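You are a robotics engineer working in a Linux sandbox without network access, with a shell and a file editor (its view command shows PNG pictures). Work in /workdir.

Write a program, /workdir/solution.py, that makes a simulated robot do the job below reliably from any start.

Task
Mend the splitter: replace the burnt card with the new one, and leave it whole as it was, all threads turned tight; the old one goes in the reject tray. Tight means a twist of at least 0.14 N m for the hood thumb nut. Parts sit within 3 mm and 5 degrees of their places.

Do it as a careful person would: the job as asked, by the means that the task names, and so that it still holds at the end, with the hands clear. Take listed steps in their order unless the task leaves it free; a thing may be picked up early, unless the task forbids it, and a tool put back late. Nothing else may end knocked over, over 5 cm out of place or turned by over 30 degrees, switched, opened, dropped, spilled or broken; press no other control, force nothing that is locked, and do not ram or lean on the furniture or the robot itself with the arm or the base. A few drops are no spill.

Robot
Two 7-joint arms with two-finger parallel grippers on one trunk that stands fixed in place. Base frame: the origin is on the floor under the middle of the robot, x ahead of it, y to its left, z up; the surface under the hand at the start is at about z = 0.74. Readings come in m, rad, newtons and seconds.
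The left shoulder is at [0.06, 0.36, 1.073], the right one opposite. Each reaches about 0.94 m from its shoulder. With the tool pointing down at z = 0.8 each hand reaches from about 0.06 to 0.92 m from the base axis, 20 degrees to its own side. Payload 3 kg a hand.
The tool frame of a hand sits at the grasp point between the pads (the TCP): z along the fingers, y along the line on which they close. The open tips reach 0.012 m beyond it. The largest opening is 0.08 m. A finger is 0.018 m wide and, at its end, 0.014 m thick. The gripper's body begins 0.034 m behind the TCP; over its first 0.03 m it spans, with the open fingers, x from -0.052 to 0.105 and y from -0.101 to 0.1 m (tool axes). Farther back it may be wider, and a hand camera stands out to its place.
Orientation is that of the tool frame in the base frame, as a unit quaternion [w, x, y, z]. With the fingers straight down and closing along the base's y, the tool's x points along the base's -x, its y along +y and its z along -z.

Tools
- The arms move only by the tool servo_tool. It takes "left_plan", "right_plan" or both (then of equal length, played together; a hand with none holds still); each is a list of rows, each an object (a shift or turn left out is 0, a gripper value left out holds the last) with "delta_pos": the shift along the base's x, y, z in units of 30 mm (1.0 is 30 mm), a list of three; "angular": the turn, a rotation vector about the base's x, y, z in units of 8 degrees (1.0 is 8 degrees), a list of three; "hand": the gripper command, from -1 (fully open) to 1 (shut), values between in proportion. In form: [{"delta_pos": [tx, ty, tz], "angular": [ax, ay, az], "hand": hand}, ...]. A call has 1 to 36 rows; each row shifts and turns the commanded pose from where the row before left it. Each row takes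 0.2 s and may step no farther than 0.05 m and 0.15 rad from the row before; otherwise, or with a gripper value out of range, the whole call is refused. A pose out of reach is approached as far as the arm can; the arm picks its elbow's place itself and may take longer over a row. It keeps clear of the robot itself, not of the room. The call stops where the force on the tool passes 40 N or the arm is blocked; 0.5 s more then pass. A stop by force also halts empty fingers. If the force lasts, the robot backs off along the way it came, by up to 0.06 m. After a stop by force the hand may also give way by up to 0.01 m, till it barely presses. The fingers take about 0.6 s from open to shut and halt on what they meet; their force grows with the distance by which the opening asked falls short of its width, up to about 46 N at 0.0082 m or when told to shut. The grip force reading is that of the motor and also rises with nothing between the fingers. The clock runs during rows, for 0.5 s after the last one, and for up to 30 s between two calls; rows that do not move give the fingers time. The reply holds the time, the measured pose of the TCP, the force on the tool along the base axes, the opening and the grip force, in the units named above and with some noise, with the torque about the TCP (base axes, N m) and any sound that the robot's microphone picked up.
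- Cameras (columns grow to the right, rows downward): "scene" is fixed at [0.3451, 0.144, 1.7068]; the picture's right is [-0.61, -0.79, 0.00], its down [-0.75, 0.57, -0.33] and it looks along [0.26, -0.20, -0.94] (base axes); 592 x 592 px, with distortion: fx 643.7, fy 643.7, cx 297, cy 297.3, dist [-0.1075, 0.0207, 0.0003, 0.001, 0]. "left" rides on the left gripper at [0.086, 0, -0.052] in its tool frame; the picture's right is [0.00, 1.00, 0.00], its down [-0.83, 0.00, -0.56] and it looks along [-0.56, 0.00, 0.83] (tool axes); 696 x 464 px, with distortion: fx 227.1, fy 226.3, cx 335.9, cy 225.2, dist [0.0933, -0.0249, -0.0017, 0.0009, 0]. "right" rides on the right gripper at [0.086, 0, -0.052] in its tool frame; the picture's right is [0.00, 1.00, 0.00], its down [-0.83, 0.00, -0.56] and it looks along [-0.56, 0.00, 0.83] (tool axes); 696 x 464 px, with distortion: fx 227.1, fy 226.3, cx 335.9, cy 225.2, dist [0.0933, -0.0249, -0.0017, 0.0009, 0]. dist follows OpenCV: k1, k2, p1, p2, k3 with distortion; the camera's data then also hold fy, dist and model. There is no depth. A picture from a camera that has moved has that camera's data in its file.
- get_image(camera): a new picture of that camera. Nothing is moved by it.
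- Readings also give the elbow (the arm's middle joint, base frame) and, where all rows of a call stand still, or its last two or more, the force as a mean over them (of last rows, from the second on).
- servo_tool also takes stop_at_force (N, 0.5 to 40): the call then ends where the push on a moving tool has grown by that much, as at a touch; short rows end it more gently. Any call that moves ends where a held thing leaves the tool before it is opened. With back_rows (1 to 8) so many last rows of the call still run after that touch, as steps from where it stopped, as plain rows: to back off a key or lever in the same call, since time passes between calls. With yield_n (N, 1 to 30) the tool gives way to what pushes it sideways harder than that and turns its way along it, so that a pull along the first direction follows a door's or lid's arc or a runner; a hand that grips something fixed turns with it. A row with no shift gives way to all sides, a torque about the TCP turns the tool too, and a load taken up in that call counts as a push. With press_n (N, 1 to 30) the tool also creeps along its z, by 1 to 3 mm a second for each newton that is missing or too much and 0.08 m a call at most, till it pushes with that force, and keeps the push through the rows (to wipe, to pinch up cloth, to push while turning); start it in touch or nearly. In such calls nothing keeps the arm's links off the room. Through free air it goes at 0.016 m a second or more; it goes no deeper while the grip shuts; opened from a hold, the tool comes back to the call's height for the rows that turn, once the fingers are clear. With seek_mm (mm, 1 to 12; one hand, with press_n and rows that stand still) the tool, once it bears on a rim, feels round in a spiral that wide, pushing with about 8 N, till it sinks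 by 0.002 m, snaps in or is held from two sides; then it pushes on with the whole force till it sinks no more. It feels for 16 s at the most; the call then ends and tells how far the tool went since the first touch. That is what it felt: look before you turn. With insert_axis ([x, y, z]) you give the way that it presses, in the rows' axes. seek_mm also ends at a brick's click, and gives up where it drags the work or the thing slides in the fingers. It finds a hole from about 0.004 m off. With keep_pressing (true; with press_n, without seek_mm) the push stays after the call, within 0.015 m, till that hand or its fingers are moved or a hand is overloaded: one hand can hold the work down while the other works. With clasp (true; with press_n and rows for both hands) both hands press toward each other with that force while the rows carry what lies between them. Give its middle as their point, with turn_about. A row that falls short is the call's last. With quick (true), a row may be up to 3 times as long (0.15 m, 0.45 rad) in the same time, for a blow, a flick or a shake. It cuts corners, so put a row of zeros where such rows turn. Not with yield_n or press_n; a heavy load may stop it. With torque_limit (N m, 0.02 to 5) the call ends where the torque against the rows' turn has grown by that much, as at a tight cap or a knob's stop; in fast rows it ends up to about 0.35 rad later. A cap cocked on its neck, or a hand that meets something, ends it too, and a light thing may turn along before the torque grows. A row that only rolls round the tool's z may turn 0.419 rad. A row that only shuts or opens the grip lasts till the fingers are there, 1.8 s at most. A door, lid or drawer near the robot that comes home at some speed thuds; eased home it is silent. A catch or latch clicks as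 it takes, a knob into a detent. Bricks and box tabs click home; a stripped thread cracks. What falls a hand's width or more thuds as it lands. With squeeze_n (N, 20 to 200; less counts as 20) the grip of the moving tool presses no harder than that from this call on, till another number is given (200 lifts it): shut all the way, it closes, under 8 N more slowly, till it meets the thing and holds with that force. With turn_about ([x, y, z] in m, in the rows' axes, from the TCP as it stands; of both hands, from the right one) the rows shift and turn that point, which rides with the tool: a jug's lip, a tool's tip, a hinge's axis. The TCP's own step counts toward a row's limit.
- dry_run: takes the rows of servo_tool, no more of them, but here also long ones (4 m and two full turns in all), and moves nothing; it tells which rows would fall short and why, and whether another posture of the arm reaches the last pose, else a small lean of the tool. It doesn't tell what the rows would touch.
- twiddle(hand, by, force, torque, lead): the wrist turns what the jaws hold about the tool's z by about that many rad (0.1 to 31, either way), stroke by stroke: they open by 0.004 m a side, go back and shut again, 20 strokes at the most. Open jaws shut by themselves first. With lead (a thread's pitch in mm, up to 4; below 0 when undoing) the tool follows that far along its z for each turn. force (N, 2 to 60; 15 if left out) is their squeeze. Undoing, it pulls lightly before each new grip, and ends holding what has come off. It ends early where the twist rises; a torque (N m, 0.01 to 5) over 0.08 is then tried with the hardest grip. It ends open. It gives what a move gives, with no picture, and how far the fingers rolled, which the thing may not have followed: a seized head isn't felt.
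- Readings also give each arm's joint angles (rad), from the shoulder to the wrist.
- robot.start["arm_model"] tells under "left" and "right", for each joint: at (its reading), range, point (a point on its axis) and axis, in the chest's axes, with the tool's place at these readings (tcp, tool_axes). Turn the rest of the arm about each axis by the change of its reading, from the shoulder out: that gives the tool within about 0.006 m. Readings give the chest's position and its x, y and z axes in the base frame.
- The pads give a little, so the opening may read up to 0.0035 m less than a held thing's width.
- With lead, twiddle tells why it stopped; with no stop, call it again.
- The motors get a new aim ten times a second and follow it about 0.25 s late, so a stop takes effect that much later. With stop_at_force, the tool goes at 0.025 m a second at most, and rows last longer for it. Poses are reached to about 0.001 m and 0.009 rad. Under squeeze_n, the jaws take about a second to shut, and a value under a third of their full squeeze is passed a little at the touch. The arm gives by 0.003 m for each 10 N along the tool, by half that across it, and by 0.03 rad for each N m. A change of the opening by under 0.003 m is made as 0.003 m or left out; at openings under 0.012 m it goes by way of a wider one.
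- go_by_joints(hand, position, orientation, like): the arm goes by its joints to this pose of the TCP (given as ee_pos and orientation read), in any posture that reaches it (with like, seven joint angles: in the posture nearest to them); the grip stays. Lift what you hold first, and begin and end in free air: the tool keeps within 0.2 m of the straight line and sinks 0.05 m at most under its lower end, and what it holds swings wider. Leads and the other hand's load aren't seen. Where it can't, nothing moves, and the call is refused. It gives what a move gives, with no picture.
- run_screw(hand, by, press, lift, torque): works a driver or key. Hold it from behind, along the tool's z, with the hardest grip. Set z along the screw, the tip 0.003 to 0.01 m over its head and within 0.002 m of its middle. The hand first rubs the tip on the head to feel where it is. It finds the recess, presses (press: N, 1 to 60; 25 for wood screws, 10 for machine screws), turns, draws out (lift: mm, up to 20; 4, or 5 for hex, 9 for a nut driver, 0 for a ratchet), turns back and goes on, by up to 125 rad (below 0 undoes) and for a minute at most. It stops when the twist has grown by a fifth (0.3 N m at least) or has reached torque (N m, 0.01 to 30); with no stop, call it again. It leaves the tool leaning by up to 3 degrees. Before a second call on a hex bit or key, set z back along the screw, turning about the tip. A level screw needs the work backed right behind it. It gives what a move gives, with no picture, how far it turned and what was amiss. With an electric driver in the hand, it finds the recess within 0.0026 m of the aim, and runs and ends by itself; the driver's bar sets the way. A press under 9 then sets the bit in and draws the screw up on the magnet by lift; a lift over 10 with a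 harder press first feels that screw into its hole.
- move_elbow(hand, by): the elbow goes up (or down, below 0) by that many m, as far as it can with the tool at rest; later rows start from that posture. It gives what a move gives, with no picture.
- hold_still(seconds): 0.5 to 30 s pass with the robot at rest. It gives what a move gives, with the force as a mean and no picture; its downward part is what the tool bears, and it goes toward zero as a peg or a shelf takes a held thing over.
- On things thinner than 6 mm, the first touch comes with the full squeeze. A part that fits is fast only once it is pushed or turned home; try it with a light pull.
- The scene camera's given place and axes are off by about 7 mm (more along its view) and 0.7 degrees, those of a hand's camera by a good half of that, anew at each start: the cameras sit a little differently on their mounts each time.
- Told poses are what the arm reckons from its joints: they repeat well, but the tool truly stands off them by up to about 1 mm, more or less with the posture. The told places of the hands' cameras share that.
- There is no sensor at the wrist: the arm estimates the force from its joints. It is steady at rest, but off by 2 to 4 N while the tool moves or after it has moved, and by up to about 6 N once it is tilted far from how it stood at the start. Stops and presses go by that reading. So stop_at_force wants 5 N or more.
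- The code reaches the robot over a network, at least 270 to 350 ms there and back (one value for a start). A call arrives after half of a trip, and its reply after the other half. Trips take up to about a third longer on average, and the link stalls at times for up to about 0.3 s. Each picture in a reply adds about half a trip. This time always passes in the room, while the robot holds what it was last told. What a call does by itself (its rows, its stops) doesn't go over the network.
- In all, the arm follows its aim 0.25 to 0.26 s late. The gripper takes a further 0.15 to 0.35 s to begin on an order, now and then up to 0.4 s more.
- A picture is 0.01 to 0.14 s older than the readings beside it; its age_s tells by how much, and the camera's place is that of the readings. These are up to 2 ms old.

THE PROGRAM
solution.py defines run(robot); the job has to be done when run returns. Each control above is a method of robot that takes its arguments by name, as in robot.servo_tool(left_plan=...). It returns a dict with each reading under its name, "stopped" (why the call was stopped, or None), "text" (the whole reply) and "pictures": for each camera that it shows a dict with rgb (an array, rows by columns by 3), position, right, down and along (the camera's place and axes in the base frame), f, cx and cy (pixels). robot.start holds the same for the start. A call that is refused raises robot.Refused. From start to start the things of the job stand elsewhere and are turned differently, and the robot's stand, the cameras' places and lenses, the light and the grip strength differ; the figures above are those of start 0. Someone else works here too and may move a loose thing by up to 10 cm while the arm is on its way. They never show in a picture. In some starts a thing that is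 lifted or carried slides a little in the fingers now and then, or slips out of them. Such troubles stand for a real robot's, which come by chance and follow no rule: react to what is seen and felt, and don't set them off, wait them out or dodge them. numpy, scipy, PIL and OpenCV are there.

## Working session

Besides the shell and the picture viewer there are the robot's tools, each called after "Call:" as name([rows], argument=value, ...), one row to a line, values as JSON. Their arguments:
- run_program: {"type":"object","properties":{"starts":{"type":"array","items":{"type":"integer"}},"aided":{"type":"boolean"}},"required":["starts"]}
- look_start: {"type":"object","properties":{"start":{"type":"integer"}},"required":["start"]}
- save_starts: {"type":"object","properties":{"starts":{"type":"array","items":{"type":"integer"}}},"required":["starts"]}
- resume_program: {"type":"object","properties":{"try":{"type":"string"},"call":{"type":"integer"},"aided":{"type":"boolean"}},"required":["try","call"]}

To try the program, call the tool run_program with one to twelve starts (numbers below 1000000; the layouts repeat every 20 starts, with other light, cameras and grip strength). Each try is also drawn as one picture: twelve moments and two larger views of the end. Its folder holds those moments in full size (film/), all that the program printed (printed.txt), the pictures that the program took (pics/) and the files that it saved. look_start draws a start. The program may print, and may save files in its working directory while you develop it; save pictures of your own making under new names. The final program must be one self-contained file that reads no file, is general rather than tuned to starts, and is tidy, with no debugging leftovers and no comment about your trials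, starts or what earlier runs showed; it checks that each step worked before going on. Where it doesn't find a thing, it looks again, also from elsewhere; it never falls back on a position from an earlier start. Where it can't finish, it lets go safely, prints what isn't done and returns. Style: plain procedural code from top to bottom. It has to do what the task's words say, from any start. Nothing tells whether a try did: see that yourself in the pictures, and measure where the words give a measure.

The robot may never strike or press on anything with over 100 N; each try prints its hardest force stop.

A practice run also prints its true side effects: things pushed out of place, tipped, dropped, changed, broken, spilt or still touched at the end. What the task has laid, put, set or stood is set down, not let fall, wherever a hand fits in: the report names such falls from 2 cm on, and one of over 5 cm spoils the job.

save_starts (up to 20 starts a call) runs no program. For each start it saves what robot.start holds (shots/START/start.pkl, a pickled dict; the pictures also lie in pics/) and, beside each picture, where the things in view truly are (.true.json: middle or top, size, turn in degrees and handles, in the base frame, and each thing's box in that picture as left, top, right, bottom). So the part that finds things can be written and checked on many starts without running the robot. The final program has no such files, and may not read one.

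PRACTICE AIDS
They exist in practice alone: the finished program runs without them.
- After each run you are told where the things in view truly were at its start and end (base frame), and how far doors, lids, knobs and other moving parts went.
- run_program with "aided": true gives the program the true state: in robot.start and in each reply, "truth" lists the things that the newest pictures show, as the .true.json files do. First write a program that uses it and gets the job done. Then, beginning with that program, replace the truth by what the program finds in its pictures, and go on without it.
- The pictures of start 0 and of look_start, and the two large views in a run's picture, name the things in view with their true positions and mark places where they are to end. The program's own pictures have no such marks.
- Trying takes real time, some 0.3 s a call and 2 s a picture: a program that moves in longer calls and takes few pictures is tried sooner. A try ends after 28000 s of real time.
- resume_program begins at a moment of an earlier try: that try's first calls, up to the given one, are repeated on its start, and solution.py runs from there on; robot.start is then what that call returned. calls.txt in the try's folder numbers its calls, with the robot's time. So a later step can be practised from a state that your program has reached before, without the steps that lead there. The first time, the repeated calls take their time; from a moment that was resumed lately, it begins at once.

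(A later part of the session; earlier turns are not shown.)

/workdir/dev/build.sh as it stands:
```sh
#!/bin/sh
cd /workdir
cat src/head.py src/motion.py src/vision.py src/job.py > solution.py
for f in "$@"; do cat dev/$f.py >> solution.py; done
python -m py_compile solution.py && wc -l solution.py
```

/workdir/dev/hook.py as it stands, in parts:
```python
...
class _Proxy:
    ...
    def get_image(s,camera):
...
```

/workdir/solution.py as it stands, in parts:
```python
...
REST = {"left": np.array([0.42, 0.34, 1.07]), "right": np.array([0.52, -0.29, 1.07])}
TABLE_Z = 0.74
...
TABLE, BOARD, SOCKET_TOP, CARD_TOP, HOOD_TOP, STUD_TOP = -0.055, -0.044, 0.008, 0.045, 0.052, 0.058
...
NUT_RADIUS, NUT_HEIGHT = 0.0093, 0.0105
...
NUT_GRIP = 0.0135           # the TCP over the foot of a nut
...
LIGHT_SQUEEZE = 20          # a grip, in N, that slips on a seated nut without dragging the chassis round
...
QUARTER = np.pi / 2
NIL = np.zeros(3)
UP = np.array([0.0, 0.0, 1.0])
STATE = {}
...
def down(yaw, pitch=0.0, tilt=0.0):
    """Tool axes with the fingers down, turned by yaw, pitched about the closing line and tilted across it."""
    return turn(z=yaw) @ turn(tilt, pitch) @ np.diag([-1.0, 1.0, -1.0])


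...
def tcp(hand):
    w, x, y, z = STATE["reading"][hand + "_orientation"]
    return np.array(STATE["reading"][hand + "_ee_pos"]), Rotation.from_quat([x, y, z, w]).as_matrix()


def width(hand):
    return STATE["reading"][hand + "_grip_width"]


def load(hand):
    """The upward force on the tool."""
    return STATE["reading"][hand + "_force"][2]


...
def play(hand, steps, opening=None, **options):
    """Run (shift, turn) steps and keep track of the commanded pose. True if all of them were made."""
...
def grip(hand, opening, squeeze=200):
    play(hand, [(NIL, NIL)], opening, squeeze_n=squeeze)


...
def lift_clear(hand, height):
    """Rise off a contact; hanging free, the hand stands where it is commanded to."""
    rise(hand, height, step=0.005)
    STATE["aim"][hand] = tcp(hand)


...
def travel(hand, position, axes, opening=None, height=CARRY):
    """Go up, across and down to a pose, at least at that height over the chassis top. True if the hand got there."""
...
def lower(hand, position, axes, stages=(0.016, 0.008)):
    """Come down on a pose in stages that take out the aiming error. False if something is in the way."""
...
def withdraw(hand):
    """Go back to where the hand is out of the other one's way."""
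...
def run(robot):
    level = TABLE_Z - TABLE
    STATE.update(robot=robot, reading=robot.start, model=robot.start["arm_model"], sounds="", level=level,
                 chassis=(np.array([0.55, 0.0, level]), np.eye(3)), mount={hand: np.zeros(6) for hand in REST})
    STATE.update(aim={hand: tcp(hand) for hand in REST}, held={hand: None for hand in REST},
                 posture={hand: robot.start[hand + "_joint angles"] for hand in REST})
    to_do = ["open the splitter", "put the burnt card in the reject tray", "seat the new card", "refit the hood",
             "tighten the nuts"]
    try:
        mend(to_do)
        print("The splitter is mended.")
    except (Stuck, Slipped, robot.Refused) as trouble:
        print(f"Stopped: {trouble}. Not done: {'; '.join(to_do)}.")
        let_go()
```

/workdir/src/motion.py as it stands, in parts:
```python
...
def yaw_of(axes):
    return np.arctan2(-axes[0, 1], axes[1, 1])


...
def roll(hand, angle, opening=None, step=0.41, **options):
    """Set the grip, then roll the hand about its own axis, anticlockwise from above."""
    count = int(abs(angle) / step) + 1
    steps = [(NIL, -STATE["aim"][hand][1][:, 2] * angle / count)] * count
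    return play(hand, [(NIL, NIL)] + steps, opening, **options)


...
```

View /workdir/tmp/m404.png

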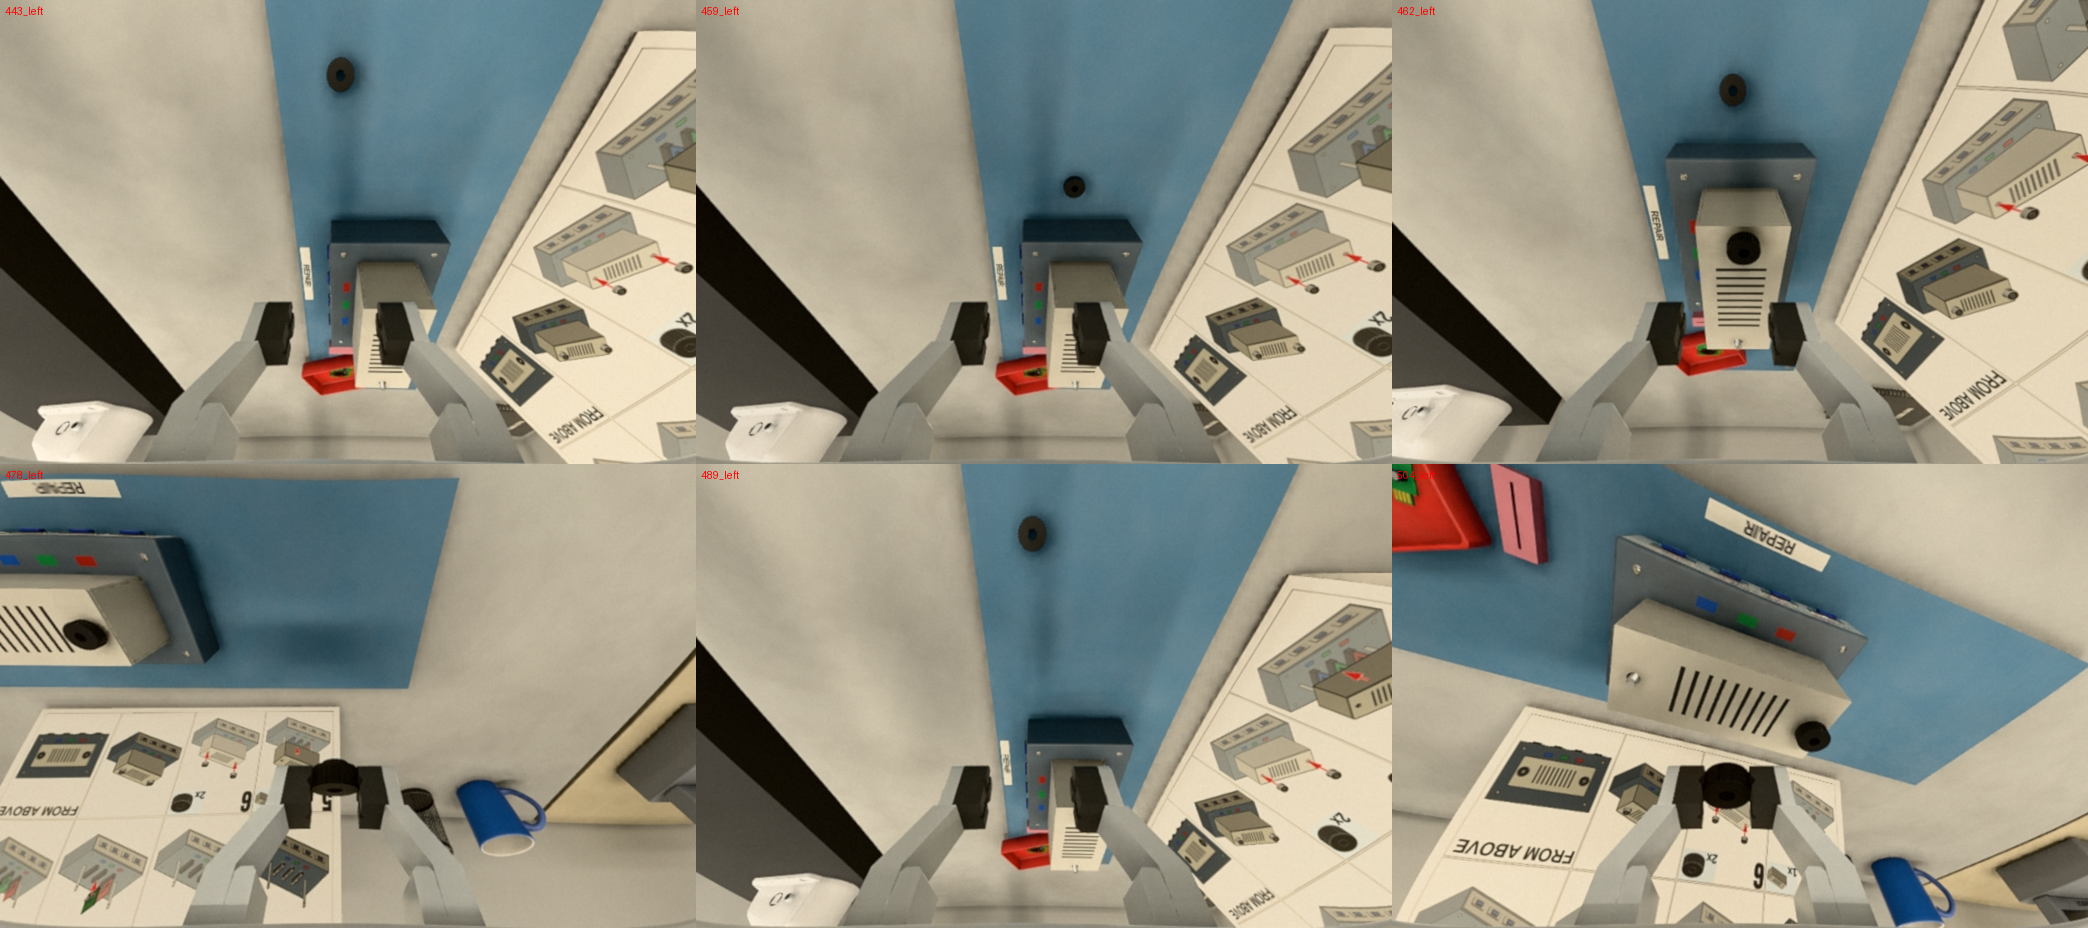

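View /workdir/tmp/m411.png

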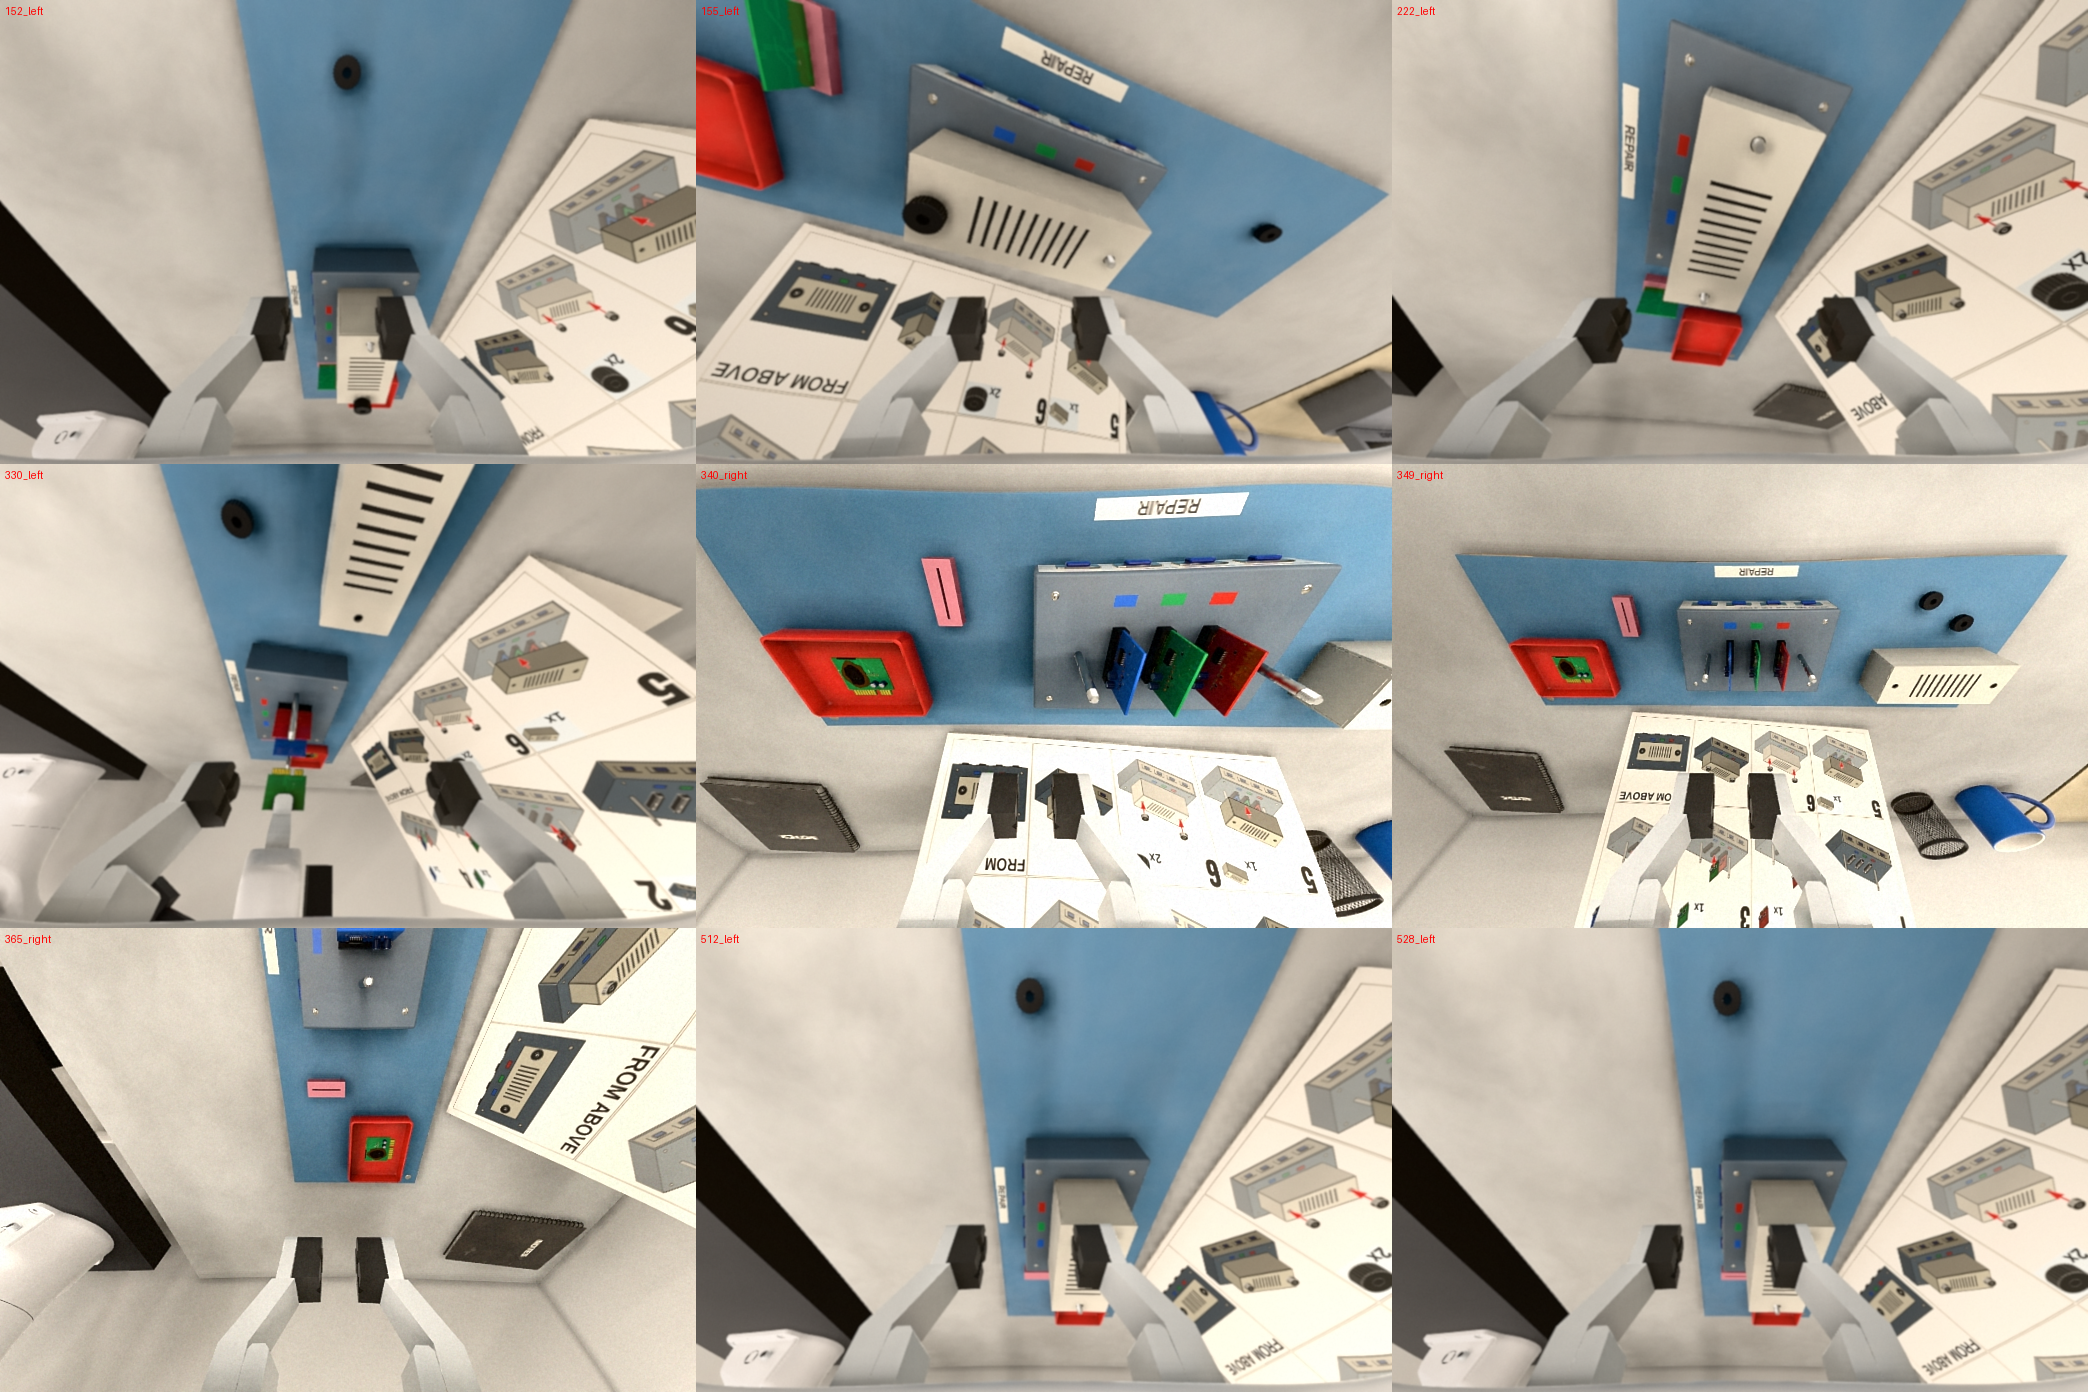

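```bash
cd /workdir && cp solution.py tmp/final_v3.py && md5sum solution.py runs/067_start411/solution.py && cat > dev/twist.py <<'E'


# DEV twist probe
def run(robot):
    level = TABLE_Z - TABLE
    STATE.update(robot=robot, reading=robot.start, model=robot.start.get("arm_model") or MODEL, sounds="", level=level,
                 chassis=(np.array([0.55, 0.0, level]), np.eye(3)), mount={hand: np.zeros(6) for hand in REST})
    STATE.update(aim={hand: tcp(hand) for hand in REST}, held={hand: None for hand in REST},
                 posture={hand: robot.start[hand + "_joint angles"] for hand in REST})
    def nuts():
        t = robot.get_image(camera="scene")["truth"]
        return sorted([(x["centre"], x["yaw"]) for x in t if "nut" in x["name"] and "centre" in x], key=lambda n: -n[0][1])
    before = nuts()
    print("before", before)
    for c, _ in before:
        p = np.array(c) + UP * (NUT_GRIP + 0.001 - NUT_HEIGHT / 2)
        travel("left", p + UP * 0.025, down(-QUARTER), 0.034)
        lower("left", p, down(-QUARTER), (0.014,))
        grip("left", 0, LIGHT_SQUEEZE)
        grip("left", 0)
        play("left", [(NIL, NIL)] * 4)
        m0 = STATE["reading"]["left_moment"][2]
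        out = []
        for i in range(14):
            play("left", [(NIL, -UP * 0.01)] + [(NIL, NIL)] * 3)
            m = STATE["reading"]["left_moment"][2] - m0
            out.append(round(m, 3))
            if abs(m) > 0.2:
                break
        print("width", width("left"), "twist per 0.01 rad", out)
        grip("left", 0.034)
        lift_clear("left", 0.02)
    withdraw("left")
    print("after", nuts())
E
python - <<'E'
import pickle,glob,pprint
f=sorted(glob.glob('/workdir/shots/*/start.pkl'))[0]
m=pickle.load(open(f,'rb'))['arm_model']
import numpy as np
open('/workdir/dev/twist.py','a').write("\nMODEL = "+repr({h:{'range':np.array(m[h]['range']).tolist()} for h in m if h in('left','right')})+"\n")
E
dev/build.sh twist
```

```text
0bac27e69baa5c983a14a8c36bed45c7  solution.py
0bac27e69baa5c983a14a8c36bed45c7  runs/067_start411/solution.py
1265 solution.py
```

Call:
resume_program(try="067_start411", call=544, aided=true)

```text
start 411: the program ran to its end; ended at 1092 s after 43 calls; force stops 0; side effects: none; picture: runs/068_start411/film.png
truly, at the start (base frame, m): card hood middle [0.615, 0.12, 0.821], turned -90.0 degrees; card middle [0.58, -0.043, 0.777], turned -90.0 degrees; hood thumb nut middle [0.615, 0.176, 0.852], turned -90.0 degrees; hood thumb nut middle [0.615, 0.064, 0.852], turned -90.0 degrees; reject tray top [0.655, -0.135, 0.755], turned -90.0 degrees; splitter chassis middle [0.613, 0.12, 0.802], turned -90.0 degrees; repair board middle [0.625, 0.12, 0.751], turned -90.0 degrees; reject tray middle [0.655, -0.135, 0.762], turned -90.0 degrees; splitter leaflet middle [0.864, 0.122, 0.873], turned -95.0 degrees
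truly, at the end (base frame, m): card hood middle [0.614, 0.121, 0.821], turned -90.0 degrees; card middle [0.613, 0.118, 0.819], turned -90.0 degrees; hood thumb nut middle [0.613, 0.177, 0.852], turned 10.0 degrees; hood thumb nut middle [0.613, 0.065, 0.852], turned -60.0 degrees; burnt card middle [0.66, -0.136, 0.759], turned -178.0 degrees; reject tray top [0.654, -0.134, 0.755], turned -90.0 degrees; reject tray middle [0.654, -0.134, 0.762], turned -90.0 degrees; splitter chassis middle [0.612, 0.121, 0.802], turned -90.0 degrees; repair board middle [0.624, 0.121, 0.751], turned -90.0 degrees
before [([0.614, 0.177, 0.852], 14.0), ([0.614, 0.065, 0.852], -59.0)]
width 0.0185 twist per 0.01 rad [0.12, 0.04, 0.02, 0.06, 0.06, 0.02, 0.14, 0.01, 0.18, 0.13, 0.07, 0.09, 0.11, 0.07]
width 0.0187 twist per 0.01 rad [0.03, 0.17, 0.11, 0.13, 0.16, 0.27]
after [([0.613, 0.177, 0.852], 10.0), ([0.613, 0.065, 0.852], -60.0)]
```

Call:
resume_program(try="067_start406", call=459, aided=true)

```text
start 406: the program ran to its end; ended at 952 s after 46 calls; force stops 0; side effects: none; picture: runs/069_start406/film.png
truly, at the start (base frame, m): card hood middle [0.665, 0.12, 0.821], turned -90.0 degrees; card middle [0.63, -0.043, 0.777], turned -90.0 degrees; hood thumb nut middle [0.665, 0.176, 0.852], turned -90.0 degrees; hood thumb nut middle [0.665, 0.064, 0.852], turned -90.0 degrees; reject tray top [0.626, -0.135, 0.755], turned 177.0 degrees; reject tray middle [0.626, -0.135, 0.762], turned 177.0 degrees; splitter chassis middle [0.663, 0.12, 0.802], turned -90.0 degrees; repair board middle [0.675, 0.12, 0.751], turned -90.0 degrees
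truly, at the end (base frame, m): card hood middle [0.667, 0.119, 0.821], turned -90.0 degrees; card middle [0.666, 0.116, 0.819], turned -90.0 degrees; hood thumb nut middle [0.666, 0.175, 0.852], turned -22.0 degrees; hood thumb nut middle [0.666, 0.063, 0.852], turned 72.0 degrees; burnt card middle [0.632, -0.137, 0.759], turned -179.0 degrees; reject tray top [0.627, -0.136, 0.755], turned 177.0 degrees; reject tray middle [0.627, -0.136, 0.762], turned 177.0 degrees; splitter chassis middle [0.665, 0.119, 0.802], turned -90.0 degrees
before [([0.666, 0.175, 0.852], -20.0), ([0.666, 0.063, 0.852], 73.0)]
width 0.0189 twist per 0.01 rad [0.13, 0.09, 0.09, 0.14, 0.1, 0.19, 0.07, 0.12, 0.19, 0.07, 0.06, 0.15, 0.1, 0.01]
width 0.0189 twist per 0.01 rad [-0.04, -0.03, 0.13, 0.15, 0.04, 0.13, 0.09, 0.12, 0.28]
after [([0.666, 0.175, 0.852], -22.0), ([0.666, 0.063, 0.852], 72.0)]
```

Call:
resume_program(try="067_start407", call=460, aided=true)

```text
start 407: the program ran to its end; ended at 982 s after 39 calls; force stops 0; side effects: none; picture: runs/070_start407/film.png
truly, at the start (base frame, m): card hood middle [0.665, 0.12, 0.821], turned -90.0 degrees; card middle [0.63, -0.043, 0.777], turned -90.0 degrees; hood thumb nut middle [0.665, 0.176, 0.852], turned -90.0 degrees; hood thumb nut middle [0.665, 0.064, 0.852], turned -90.0 degrees; reject tray top [0.705, -0.135, 0.755], turned -90.0 degrees; reject tray middle [0.705, -0.135, 0.762], turned -90.0 degrees; splitter chassis middle [0.663, 0.12, 0.802], turned -90.0 degrees; repair board middle [0.675, 0.12, 0.751], turned -90.0 degrees; splitter leaflet middle [0.905, 0.102, 0.873], turned -89.0 degrees
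truly, at the end (base frame, m): card hood middle [0.664, 0.119, 0.821], turned -90.0 degrees; card middle [0.664, 0.117, 0.819], turned -91.0 degrees; hood thumb nut middle [0.664, 0.175, 0.852], turned 78.0 degrees; hood thumb nut middle [0.663, 0.063, 0.852], turned -8.0 degrees; burnt card middle [0.711, -0.135, 0.759], turned -179.0 degrees; reject tray top [0.705, -0.136, 0.755], turned -90.0 degrees; reject tray middle [0.705, -0.136, 0.762], turned -90.0 degrees; splitter chassis middle [0.662, 0.119, 0.802], turned -90.0 degrees
before [([0.664, 0.175, 0.852], 78.0), ([0.663, 0.063, 0.852], -5.0)]
width 0.0188 twist per 0.01 rad [0.19, 0.21]
width 0.0188 twist per 0.01 rad [0.15, 0.12, 0.17, 0.1, 0.15, 0.09, 0.06, 0.03, 0.12, 0.01, 0.03, -0.03, 0.02, 0.12]
after [([0.664, 0.175, 0.852], 78.0), ([0.663, 0.063, 0.852], -8.0)]
```

```bash
cd /workdir && python - <<'E'
s=open('dev/twist.py').read()
model=s[s.index('\nMODEL'):]
open('dev/twist2.py','w').write('''

# DEV twist probe
def run(robot):
    level = TABLE_Z - TABLE
    STATE.update(robot=robot, reading=robot.start, model=robot.start.get("arm_model") or MODEL, sounds="", level=level,
                 chassis=(np.array([0.55, 0.0, level]), np.eye(3)), mount={hand: np.zeros(6) for hand in REST})
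    STATE.update(aim={hand: tcp(hand) for hand in REST}, held={hand: None for hand in REST},
                 posture={hand: robot.start[hand + "_joint angles"] for hand in REST})
    def nuts(cam="scene"):
        t = robot.get_image(camera=cam)["truth"]
        return sorted([(x["centre"], x["yaw"]) for x in t if "nut" in x["name"] and "centre" in x], key=lambda n: -n[0][1])
    def mz(n=6):
        v = []
        for _ in range(n):
            play("left", [(NIL, NIL)])
            v.append(STATE["reading"]["left_moment"][2])
        return v
    def show(tag, v):
        print(tag, "yaw %.1f" % np.degrees(yaw_of(tcp("left")[1])), "mean %.3f" % np.mean(v), v, [y for _, y in nuts("left")], STATE["sounds"])
    before = nuts()
    print("before", before)
    for k, (c, _) in enumerate(before):
        p = np.array(c) + UP * (NUT_GRIP + 0.001 - NUT_HEIGHT / 2)
        travel("left", p + UP * 0.025, down(-QUARTER + 0.1), 0.034)
        if k == 0:
            play("left", [(NIL, UP * 0.05)] * 2); show("air after +", mz(12))
            play("left", [(NIL, -UP * 0.05)] * 4); show("air after -", mz(12))
        lower("left", p, down(-QUARTER), (0.014,))
        grip("left", 0, LIGHT_SQUEEZE)
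        grip("left", 0)
        show("gripped", mz())
        for i in range(8):
            play("left", [(NIL, -UP * 0.05)])
            show("step %d" % i, [STATE["reading"]["left_moment"][2]] + mz(3))
        grip("left", 0.034)
        show("open", mz())
        lift_clear("left", 0.02)
    withdraw("left")
    print("after", nuts())
'''+model)
E
dev/build.sh twist2
```

```text
1271 solution.py
```

Call:
resume_program(try="067_start411", call=544, aided=true)

```text
start 411: the program ran to its end; ended at 1191 s after 157 calls; force stops 0; side effects: none; picture: runs/071_start411/film.png
truly, at the start (base frame, m): card hood middle [0.615, 0.12, 0.821], turned -90.0 degrees; card middle [0.58, -0.043, 0.777], turned -90.0 degrees; hood thumb nut middle [0.615, 0.176, 0.852], turned -90.0 degrees; hood thumb nut middle [0.615, 0.064, 0.852], turned -90.0 degrees; reject tray top [0.655, -0.135, 0.755], turned -90.0 degrees; splitter chassis middle [0.613, 0.12, 0.802], turned -90.0 degrees; repair board middle [0.625, 0.12, 0.751], turned -90.0 degrees; reject tray middle [0.655, -0.135, 0.762], turned -90.0 degrees; splitter leaflet middle [0.864, 0.122, 0.873], turned -95.0 degrees
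truly, at the end (base frame, m): card hood middle [0.614, 0.121, 0.821], turned -90.0 degrees; hood thumb nut middle [0.614, 0.177, 0.852], turned 8.0 degrees; hood thumb nut middle [0.613, 0.065, 0.852], turned -64.0 degrees; burnt card middle [0.66, -0.136, 0.759], turned -178.0 degrees; reject tray top [0.654, -0.134, 0.755], turned -90.0 degrees; reject tray middle [0.654, -0.134, 0.762], turned -90.0 degrees; splitter chassis middle [0.612, 0.121, 0.802], turned -90.0 degrees; repair board middle [0.624, 0.121, 0.751], turned -90.0 degrees
before [([0.614, 0.177, 0.852], 14.0), ([0.614, 0.065, 0.852], -59.0)]
air after + yaw -78.6 mean -0.009 [-0.01, -0.01, -0.01, -0.01, -0.01, -0.01, -0.01, 0.0, -0.01, -0.01, -0.01, -0.01] [14.0, -59.0] 
air after - yaw -90.0 mean -0.130 [-0.13, -0.13, -0.13, -0.13, -0.13, -0.13, -0.13, -0.13, -0.13, -0.13, -0.13, -0.13] [14.0, -59.0] 
gripped yaw -89.8 mean -0.012 [-0.03, -0.04, 0.0, -0.03, 0.08, -0.05] [14.0, -59.0] 
step 0 yaw -92.6 mean 0.143 [0.23, 0.19, 0.11, 0.04] [12.0, -59.0] 
step 1 yaw -95.6 mean 0.110 [0.23, 0.08, 0.1, 0.03] [10.0, -59.0] 
step 2 yaw -98.5 mean 0.120 [0.27, 0.09, 0.04, 0.08] [9.0, -59.0] 
step 3 yaw -101.6 mean 0.165 [0.3, 0.15, 0.13, 0.08] [9.0, -59.0] 
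step 4 yaw -104.2 mean 0.113 [0.2, 0.06, 0.11, 0.08] [8.0, -59.0] 
step 5 yaw -107.4 mean 0.080 [0.23, 0.05, -0.01, 0.05] [8.0, -59.0] 
step 6 yaw -110.0 mean 0.007 [0.15, 0.0, -0.05, -0.07] [8.0, -59.0] 
step 7 yaw -112.8 mean 0.080 [0.15, 0.08, 0.03, 0.06] [8.0, -59.0] 
open yaw -112.8 mean -0.047 [-0.05, -0.05, -0.05, -0.05, -0.04, -0.04] [8.0, -59.0] 
gripped yaw -90.1 mean 0.098 [0.11, 0.04, 0.14, 0.02, 0.13, 0.15] [8.0, -59.0] 
step 0 yaw -92.8 mean 0.082 [0.27, 0.04, 0.03, -0.01] [8.0, -60.0] 
step 1 yaw -95.6 mean 0.203 [0.32, 0.21, 0.21, 0.07] [8.0, -60.0] 
step 2 yaw -98.3 mean 0.260 [0.41, 0.29, 0.16, 0.18] [8.0, -62.0] 
step 3 yaw -101.2 mean 0.230 [0.31, 0.2, 0.22, 0.19] [8.0, -63.0] 
step 4 yaw -104.2 mean 0.248 [0.37, 0.28, 0.18, 0.16] [8.0, -64.0] 
step 5 yaw -107.2 mean 0.182 [0.35, 0.09, 0.21, 0.08] [8.0, -64.0] 
step 6 yaw -110.1 mean 0.130 [0.32, 0.13, -0.01, 0.08] [8.0, -64.0] 
step 7 yaw -113.0 mean 0.125 [0.3, 0.11, 0.02, 0.07] [8.0, -64.0] 
open yaw -113.0 mean -0.017 [-0.02, -0.02, -0.02, -0.02, -0.01, -0.01] [8.0, -64.0] 
after [([0.614, 0.177, 0.852], 8.0), ([0.613, 0.065, 0.852], -64.0)]
```

```bash
cd /workdir && python - <<'E'
s=open('dev/twist.py').read()
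model=s[s.index('\nMODEL'):]
open('dev/twist3.py','w').write('''

# DEV twist probe
def run(robot):
    level = TABLE_Z - TABLE
    STATE.update(robot=robot, reading=robot.start, model=robot.start.get("arm_model") or MODEL, sounds="", level=level,
                 chassis=(np.array([0.55, 0.0, level]), np.eye(3)), mount={hand: np.zeros(6) for hand in REST})
    STATE.update(aim={hand: tcp(hand) for hand in REST}, held={hand: None for hand in REST},
                 posture={hand: robot.start[hand + "_joint angles"] for hand in REST})
    def nuts(cam="scene"):
        t = robot.get_image(camera=cam)["truth"]
        return sorted([(x["centre"], x["yaw"]) for x in t if "nut" in x["name"] and "centre" in x], key=lambda n: -n[0][1])
    def extra(r):
        return [l[:170] for l in r["text"].split("\\n") if not l.startswith(("left_", "right_", "chest", "time", "stops so far", "hardest"))]
    def show(tag):
        r = STATE["reading"]
        print(tag, "yaw %.1f" % np.degrees(yaw_of(tcp("left")[1])), "Mz", r["left_moment"][2], [y for _, y in nuts("left")], extra(r))
    before = nuts()
    print("before", before)
    for k, (c, _) in enumerate(before):
        p = np.array(c) + UP * (NUT_GRIP + 0.001 - NUT_HEIGHT / 2)
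        travel("left", p + UP * 0.025, down(-QUARTER), 0.034)
        lower("left", p, down(-QUARTER), (0.014,))
        grip("left", 0, LIGHT_SQUEEZE)
        grip("left", 0)
        roll("left", 1.6, step=0.1); show("undone")
        if k == 0:
            for i in range(17):
                play("left", [(NIL, -UP * 0.05)] * 2); show("step")
        else:
            for limit in (0.14, 0.14, 0.18, 0.22, 0.3):
                STATE["reading"] = robot.twiddle(hand="left", by=3, torque=limit)
                show("twiddle %.2f" % limit)
            STATE["aim"]["left"] = tcp("left")
        grip("left", 0.034)
        lift_clear("left", 0.02)
    withdraw("left")
    print("after", nuts())
'''+model)
E
dev/build.sh twist3
```

```text
1269 solution.py
```

Call:
resume_program(try="067_start411", call=544, aided=true)

```text
start 411: the program ran to its end; ended at 1201 s after 69 calls; force stops 0; side effects: none; picture: runs/072_start411/film.png
truly, at the start (base frame, m): card hood middle [0.615, 0.12, 0.821], turned -90.0 degrees; card middle [0.58, -0.043, 0.777], turned -90.0 degrees; hood thumb nut middle [0.615, 0.176, 0.852], turned -90.0 degrees; hood thumb nut middle [0.615, 0.064, 0.852], turned -90.0 degrees; reject tray top [0.655, -0.135, 0.755], turned -90.0 degrees; splitter chassis middle [0.613, 0.12, 0.802], turned -90.0 degrees; repair board middle [0.625, 0.12, 0.751], turned -90.0 degrees; reject tray middle [0.655, -0.135, 0.762], turned -90.0 degrees; splitter leaflet middle [0.864, 0.122, 0.873], turned -95.0 degrees
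truly, at the end (base frame, m): card hood middle [0.614, 0.121, 0.821], turned -90.0 degrees; hood thumb nut middle [0.613, 0.177, 0.852], turned 10.0 degrees; hood thumb nut middle [0.613, 0.065, 0.852], turned -47.0 degrees; burnt card middle [0.66, -0.136, 0.759], turned -178.0 degrees; reject tray top [0.654, -0.134, 0.755], turned -90.0 degrees; reject tray middle [0.654, -0.134, 0.762], turned -90.0 degrees; splitter chassis middle [0.611, 0.121, 0.802], turned -90.0 degrees; repair board middle [0.624, 0.121, 0.751], turned -90.0 degrees
05 [100.0, -59.0] ["left joints allow a turn about the tool's z of: [4.538, -2.443]"]
step yaw -9.5 Mz -0.07 [94.0, -59.0] ["left joints allow a turn about the tool's z of: [4.538, -2.618]"]
step yaw -15.5 Mz -0.08 [88.0, -59.0] ["left joints allow a turn about the tool's z of: [4.363, -2.618]"]
step yaw -21.0 Mz -0.11 [83.0, -59.0] ["left joints allow a turn about the tool's z of: [4.189, -2.793]"]
step yaw -26.7 Mz -0.1 [77.0, -59.0] ["left joints allow a turn about the tool's z of: [4.189, -2.793]"]
step yaw -32.6 Mz -0.2 [71.0, -59.0] ["left joints allow a turn about the tool's z of: [4.014, -2.967]"]
step yaw -38.5 Mz -0.1 [65.0, -59.0] ["left joints allow a turn about the tool's z of: [4.014, -2.967]"]
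step yaw -43.9 Mz -0.11 [60.0, -59.0] ["left joints allow a turn about the tool's z of: [3.84, -3.142]"]
step yaw -50.1 Mz -0.08 [54.0, -59.0] ["left joints allow a turn about the tool's z of: [3.84, -3.316]"]
step yaw -55.3 Mz -0.08 [48.0, -59.0] ["left joints allow a turn about the tool's z of: [3.665, -3.316]"]
step yaw -60.9 Mz 0.02 [43.0, -59.0] ["left joints allow a turn about the tool's z of: [3.491, -3.491]"]
step yaw -67.0 Mz 0.07 [37.0, -59.0] ["left joints allow a turn about the tool's z of: [3.491, -3.491]"]
step yaw -72.6 Mz -0.03 [31.0, -59.0] ["left joints allow a turn about the tool's z of: [3.316, -3.665]"]
step yaw -78.6 Mz 0.01 [26.0, -59.0] ["left joints allow a turn about the tool's z of: [3.316, -3.665]"]
step yaw -83.8 Mz 0.1 [20.0, -59.0] ["left joints allow a turn about the tool's z of: [3.142, -3.84]"]
step yaw -89.6 Mz 0.07 [15.0, -59.0] ["left joints allow a turn about the tool's z of: [3.142, -4.014]"]
step yaw -94.9 Mz 0.21 [10.0, -59.0] ["left joints allow a turn about the tool's z of: [2.967, -4.014]"]
undone yaw 1.8 Mz -0.1 [10.0, 32.0] ["left joints allow a turn about the tool's z of: [4.712, -2.094]"]
twiddle 0.14 yaw -78.6 Mz -0.27 [10.0, -43.0] ['fingers rolled: 1.117', 'strokes: 3', 'stopped: the twist at the wrist rose to the torque asked for']
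twiddle 0.14 yaw -80.9 Mz -0.23 [10.0, -43.0] ['fingers rolled: 0.035', 'strokes: 2', 'stopped: the twist at the wrist rose to the torque asked for']
twiddle 0.18 yaw 146.8 Mz -0.06 [10.0, -45.0] ['fingers rolled: 3.002', 'strokes: 3']
twiddle 0.22 yaw 154.2 Mz -0.06 [10.0, -46.0] ['fingers rolled: 3.002', 'strokes: 3']
twiddle 0.30 yaw 162.9 Mz -0.11 [10.0, -47.0] ['fingers rolled: 3.002', 'strokes: 3']
after [([0.613, 0.177, 0.852], 10.0), ([0.613, 0.065, 0.852], -47.0)]
```

```bash
cd /workdir && python - <<'E'
s=open('dev/twist.py').read()
model=s[s.index('\nMODEL'):]
open('dev/twist4.py','w').write('''

# DEV twist probe
def run(robot):
    level = TABLE_Z - TABLE
    STATE.update(robot=robot, reading=robot.start, model=robot.start.get("arm_model") or MODEL, sounds="", level=level,
                 chassis=(np.array([0.55, 0.0, level]), np.eye(3)), mount={hand: np.zeros(6) for hand in REST})
    STATE.update(aim={hand: tcp(hand) for hand in REST}, held={hand: None for hand in REST},
                 posture={hand: robot.start[hand + "_joint angles"] for hand in REST})
    def things(cam):
        return robot.get_image(camera=cam)["truth"]
    def nuts(cam="scene"):
        return sorted([(x["centre"], x["yaw"]) for x in things(cam) if "nut" in x["name"] and "centre" in x], key=lambda n: -n[0][1])
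    before = nuts()
    for k, (c, left_at) in enumerate(before):
        p = np.array(c) + UP * (NUT_GRIP + 0.001 - NUT_HEIGHT / 2)
        travel("left", p + UP * 0.025, down(-QUARTER), 0.034)
        lower("left", p, down(-QUARTER), (0.014,))
        grip("left", 0, LIGHT_SQUEEZE)
        grip("left", 0)
        roll("left", 1.4, step=0.1)
        r = STATE["reading"] = robot.twiddle(hand="left", by=3, torque=0.14)
        STATE["aim"]["left"] = tcp("left")
        now = min(nuts("left"), key=lambda n: abs(n[0][1] - c[1]))[1]
        print("nut", k, "left at", left_at, "0.14 N m at", now, "margin", (now - left_at + 180) % 360 - 180, "|", r["stopped"])
        grip("left", 0.034)
        lift_clear("left", 0.02)
    withdraw("left")
'''+model)
E
dev/build.sh twist4
```

```text
1259 solution.py
```

Call:
resume_program(try="067_start411", call=544, aided=true)

```text
start 411: the program ran to its end; ended at 1093 s after 26 calls; force stops 0; side effects: none; picture: runs/073_start411/film.png
truly, at the start (base frame, m): card hood middle [0.615, 0.12, 0.821], turned -90.0 degrees; card middle [0.58, -0.043, 0.777], turned -90.0 degrees; hood thumb nut middle [0.615, 0.176, 0.852], turned -90.0 degrees; hood thumb nut middle [0.615, 0.064, 0.852], turned -90.0 degrees; reject tray top [0.655, -0.135, 0.755], turned -90.0 degrees; splitter chassis middle [0.613, 0.12, 0.802], turned -90.0 degrees; repair board middle [0.625, 0.12, 0.751], turned -90.0 degrees; reject tray middle [0.655, -0.135, 0.762], turned -90.0 degrees; splitter leaflet middle [0.864, 0.122, 0.873], turned -95.0 degrees
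truly, at the end (base frame, m): card hood middle [0.614, 0.122, 0.821], turned -90.0 degrees; hood thumb nut middle [0.613, 0.177, 0.852], turned 29.0 degrees; hood thumb nut middle [0.613, 0.065, 0.852], turned -41.0 degrees; burnt card middle [0.66, -0.136, 0.759], turned -178.0 degrees; reject tray top [0.655, -0.134, 0.755], turned -90.0 degrees; reject tray middle [0.655, -0.134, 0.762], turned -90.0 degrees; splitter chassis middle [0.612, 0.121, 0.802], turned -90.0 degrees; repair board middle [0.624, 0.121, 0.751], turned -90.0 degrees
nut 0 left at 14.0 0.14 N m at 29.0 margin 15.0 | the twist at the wrist rose to the torque asked for
nut 1 left at -59.0 0.14 N m at -41.0 margin 18.0 | the twist at the wrist rose to the torque asked for
```

Call:
resume_program(try="067_start410", call=456, aided=true)

```text
start 410: the program ran to its end; ended at 978 s after 26 calls; force stops 0; side effects: none; picture: runs/074_start410/film.png
truly, at the start (base frame, m): card hood middle [0.615, 0.12, 0.821], turned -90.0 degrees; card middle [0.58, -0.043, 0.777], turned -90.0 degrees; hood thumb nut middle [0.615, 0.176, 0.852], turned -90.0 degrees; hood thumb nut middle [0.615, 0.064, 0.852], turned -90.0 degrees; reject tray top [0.655, -0.135, 0.755], turned -90.0 degrees; reject tray middle [0.655, -0.135, 0.762], turned -90.0 degrees; splitter chassis middle [0.613, 0.12, 0.802], turned -90.0 degrees; repair board middle [0.625, 0.12, 0.751], turned -90.0 degrees; splitter leaflet middle [0.847, 0.111, 0.873], turned -89.0 degrees
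truly, at the end (base frame, m): card hood middle [0.617, 0.12, 0.821], turned -90.0 degrees; hood thumb nut middle [0.616, 0.176, 0.852], turned 31.0 degrees; hood thumb nut middle [0.616, 0.064, 0.852], turned 10.0 degrees; burnt card middle [0.662, -0.135, 0.759], turned -179.0 degrees; reject tray top [0.656, -0.135, 0.755], turned -90.0 degrees; reject tray middle [0.656, -0.135, 0.762], turned -90.0 degrees; splitter chassis middle [0.614, 0.12, 0.802], turned -90.0 degrees; repair board middle [0.626, 0.12, 0.751], turned -90.0 degrees
nut 0 left at 11.0 0.14 N m at 31.0 margin 20.0 | the twist at the wrist rose to the torque asked for
nut 1 left at -14.0 0.14 N m at 10.0 margin 24.0 | the twist at the wrist rose to the torque asked for
```

Call:
resume_program(try="067_start409", call=457, aided=true)

```text
start 409: the program ran to its end; ended at 952 s after 26 calls; force stops 0; side effects: none; picture: runs/075_start409/film.png
truly, at the start (base frame, m): card hood middle [0.615, 0.12, 0.821], turned -90.0 degrees; card middle [0.58, -0.043, 0.777], turned -90.0 degrees; hood thumb nut middle [0.615, 0.176, 0.852], turned -90.0 degrees; hood thumb nut middle [0.615, 0.064, 0.852], turned -90.0 degrees; reject tray top [0.655, -0.135, 0.755], turned -90.0 degrees; splitter chassis middle [0.613, 0.12, 0.802], turned -90.0 degrees; repair board middle [0.625, 0.12, 0.751], turned -90.0 degrees; reject tray middle [0.655, -0.135, 0.762], turned -90.0 degrees; splitter leaflet middle [0.863, 0.183, 0.873], turned -85.0 degrees
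truly, at the end (base frame, m): card hood middle [0.616, 0.12, 0.821], turned -90.0 degrees; hood thumb nut middle [0.615, 0.176, 0.852], turned -3.0 degrees; hood thumb nut middle [0.615, 0.064, 0.852], turned 5.0 degrees; burnt card middle [0.66, -0.135, 0.759], turned -179.0 degrees; reject tray top [0.655, -0.135, 0.755], turned -90.0 degrees; reject tray middle [0.655, -0.135, 0.762], turned -90.0 degrees; splitter chassis middle [0.613, 0.12, 0.802], turned -90.0 degrees; repair board middle [0.625, 0.12, 0.751], turned -90.0 degrees
nut 0 left at -25.0 0.14 N m at -3.0 margin 22.0 | the twist at the wrist rose to the torque asked for
nut 1 left at -14.0 0.14 N m at 5.0 margin 19.0 | the twist at the wrist rose to the torque asked for
```

Call:
resume_program(try="067_start408", call=458, aided=true)

```text
start 408: the program ran to its end; ended at 941 s after 26 calls; force stops 0; side effects: none; picture: runs/076_start408/film.png
truly, at the start (base frame, m): card hood middle [0.615, 0.12, 0.821], turned -90.0 degrees; card middle [0.58, -0.043, 0.777], turned -90.0 degrees; hood thumb nut middle [0.615, 0.176, 0.852], turned -90.0 degrees; hood thumb nut middle [0.615, 0.064, 0.852], turned -90.0 degrees; reject tray top [0.655, -0.135, 0.755], turned -90.0 degrees; splitter chassis middle [0.613, 0.12, 0.802], turned -90.0 degrees; repair board middle [0.625, 0.12, 0.751], turned -90.0 degrees; reject tray middle [0.655, -0.135, 0.762], turned -90.0 degrees; splitter leaflet middle [0.863, 0.182, 0.873], turned -95.0 degrees
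truly, at the end (base frame, m): card hood middle [0.615, 0.119, 0.821], turned -90.0 degrees; hood thumb nut middle [0.616, 0.175, 0.852], turned 8.0 degrees; hood thumb nut middle [0.615, 0.063, 0.852], turned 10.0 degrees; burnt card middle [0.661, -0.135, 0.759], turned -178.0 degrees; reject tray top [0.656, -0.135, 0.755], turned -90.0 degrees; reject tray middle [0.656, -0.135, 0.762], turned -90.0 degrees; splitter chassis middle [0.613, 0.119, 0.802], turned -91.0 degrees; repair board middle [0.626, 0.12, 0.751], turned -90.0 degrees
nut 0 left at -6.0 0.14 N m at 8.0 margin 14.0 | the twist at the wrist rose to the torque asked for
nut 1 left at -8.0 0.14 N m at 10.0 margin 18.0 | the twist at the wrist rose to the torque asked for
```

Call:
resume_program(try="067_start407", call=460, aided=true)

```text
start 407: the program ran to its end; ended at 987 s after 26 calls; force stops 0; side effects: none; picture: runs/077_start407/film.png
truly, at the start (base frame, m): card hood middle [0.665, 0.12, 0.821], turned -90.0 degrees; card middle [0.63, -0.043, 0.777], turned -90.0 degrees; hood thumb nut middle [0.665, 0.176, 0.852], turned -90.0 degrees; hood thumb nut middle [0.665, 0.064, 0.852], turned -90.0 degrees; reject tray top [0.705, -0.135, 0.755], turned -90.0 degrees; reject tray middle [0.705, -0.135, 0.762], turned -90.0 degrees; splitter chassis middle [0.663, 0.12, 0.802], turned -90.0 degrees; repair board middle [0.675, 0.12, 0.751], turned -90.0 degrees; splitter leaflet middle [0.905, 0.102, 0.873], turned -89.0 degrees
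truly, at the end (base frame, m): card hood middle [0.664, 0.119, 0.821], turned -90.0 degrees; hood thumb nut middle [0.664, 0.175, 0.852], turned 102.0 degrees; hood thumb nut middle [0.663, 0.063, 0.852], turned 15.0 degrees; burnt card middle [0.711, -0.135, 0.759], turned -179.0 degrees; reject tray top [0.705, -0.136, 0.755], turned -90.0 degrees; reject tray middle [0.705, -0.136, 0.762], turned -90.0 degrees; splitter chassis middle [0.662, 0.119, 0.802], turned -90.0 degrees
nut 0 left at 78.0 0.14 N m at 102.0 margin 24.0 | the twist at the wrist rose to the torque asked for
nut 1 left at -5.0 0.14 N m at 15.0 margin 20.0 | the twist at the wrist rose to the torque asked for
```

Call:
resume_program(try="067_start406", call=459, aided=true)

```text
start 406: the program ran to its end; ended at 948 s after 26 calls; force stops 0; side effects: none; picture: runs/078_start406/film.png
truly, at the start (base frame, m): card hood middle [0.665, 0.12, 0.821], turned -90.0 degrees; card middle [0.63, -0.043, 0.777], turned -90.0 degrees; hood thumb nut middle [0.665, 0.176, 0.852], turned -90.0 degrees; hood thumb nut middle [0.665, 0.064, 0.852], turned -90.0 degrees; reject tray top [0.626, -0.135, 0.755], turned 177.0 degrees; reject tray middle [0.626, -0.135, 0.762], turned 177.0 degrees; splitter chassis middle [0.663, 0.12, 0.802], turned -90.0 degrees; repair board middle [0.675, 0.12, 0.751], turned -90.0 degrees
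truly, at the end (base frame, m): card hood middle [0.667, 0.119, 0.821], turned -90.0 degrees; hood thumb nut middle [0.666, 0.175, 0.852], turned 2.0 degrees; hood thumb nut middle [0.666, 0.063, 0.852], turned 96.0 degrees; burnt card middle [0.632, -0.137, 0.759], turned -179.0 degrees; reject tray top [0.627, -0.136, 0.755], turned 177.0 degrees; reject tray middle [0.627, -0.136, 0.762], turned 177.0 degrees; splitter chassis middle [0.664, 0.119, 0.802], turned -90.0 degrees
nut 0 left at -20.0 0.14 N m at 2.0 margin 22.0 | the twist at the wrist rose to the torque asked for
nut 1 left at 73.0 0.14 N m at 96.0 margin 23.0 | the twist at the wrist rose to the torque asked for
```

Call:
resume_program(try="067_start405", call=465, aided=true)

```text
start 405: the program ran to its end; ended at 956 s after 26 calls; force stops 0; side effects: none; picture: runs/079_start405/film.png
truly, at the start (base frame, m): card hood middle [0.615, 0.07, 0.821], turned -90.0 degrees; card middle [0.58, -0.093, 0.777], turned -90.0 degrees; hood thumb nut middle [0.615, 0.126, 0.852], turned -90.0 degrees; hood thumb nut middle [0.615, 0.014, 0.852], turned -90.0 degrees; reject tray top [0.574, -0.162, 0.755], turned 178.0 degrees; reject tray middle [0.574, -0.162, 0.762], turned 178.0 degrees; splitter chassis middle [0.613, 0.07, 0.802], turned -90.0 degrees; repair board middle [0.625, 0.07, 0.751], turned -90.0 degrees
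truly, at the end (base frame, m): card hood middle [0.614, 0.071, 0.821], turned -91.0 degrees; hood thumb nut middle [0.614, 0.127, 0.852], turned 3.0 degrees; hood thumb nut middle [0.613, 0.015, 0.852], turned 6.0 degrees; burnt card middle [0.579, -0.162, 0.759], turned -178.0 degrees; reject tray top [0.574, -0.161, 0.755], turned 178.0 degrees; reject tray middle [0.574, -0.161, 0.762], turned 178.0 degrees; splitter chassis middle [0.612, 0.071, 0.802], turned -91.0 degrees
nut 0 left at -19.0 0.14 N m at 3.0 margin 22.0 | the twist at the wrist rose to the torque asked for
nut 1 left at -12.0 0.14 N m at 6.0 margin 18.0 | the twist at the wrist rose to the torque asked for
```

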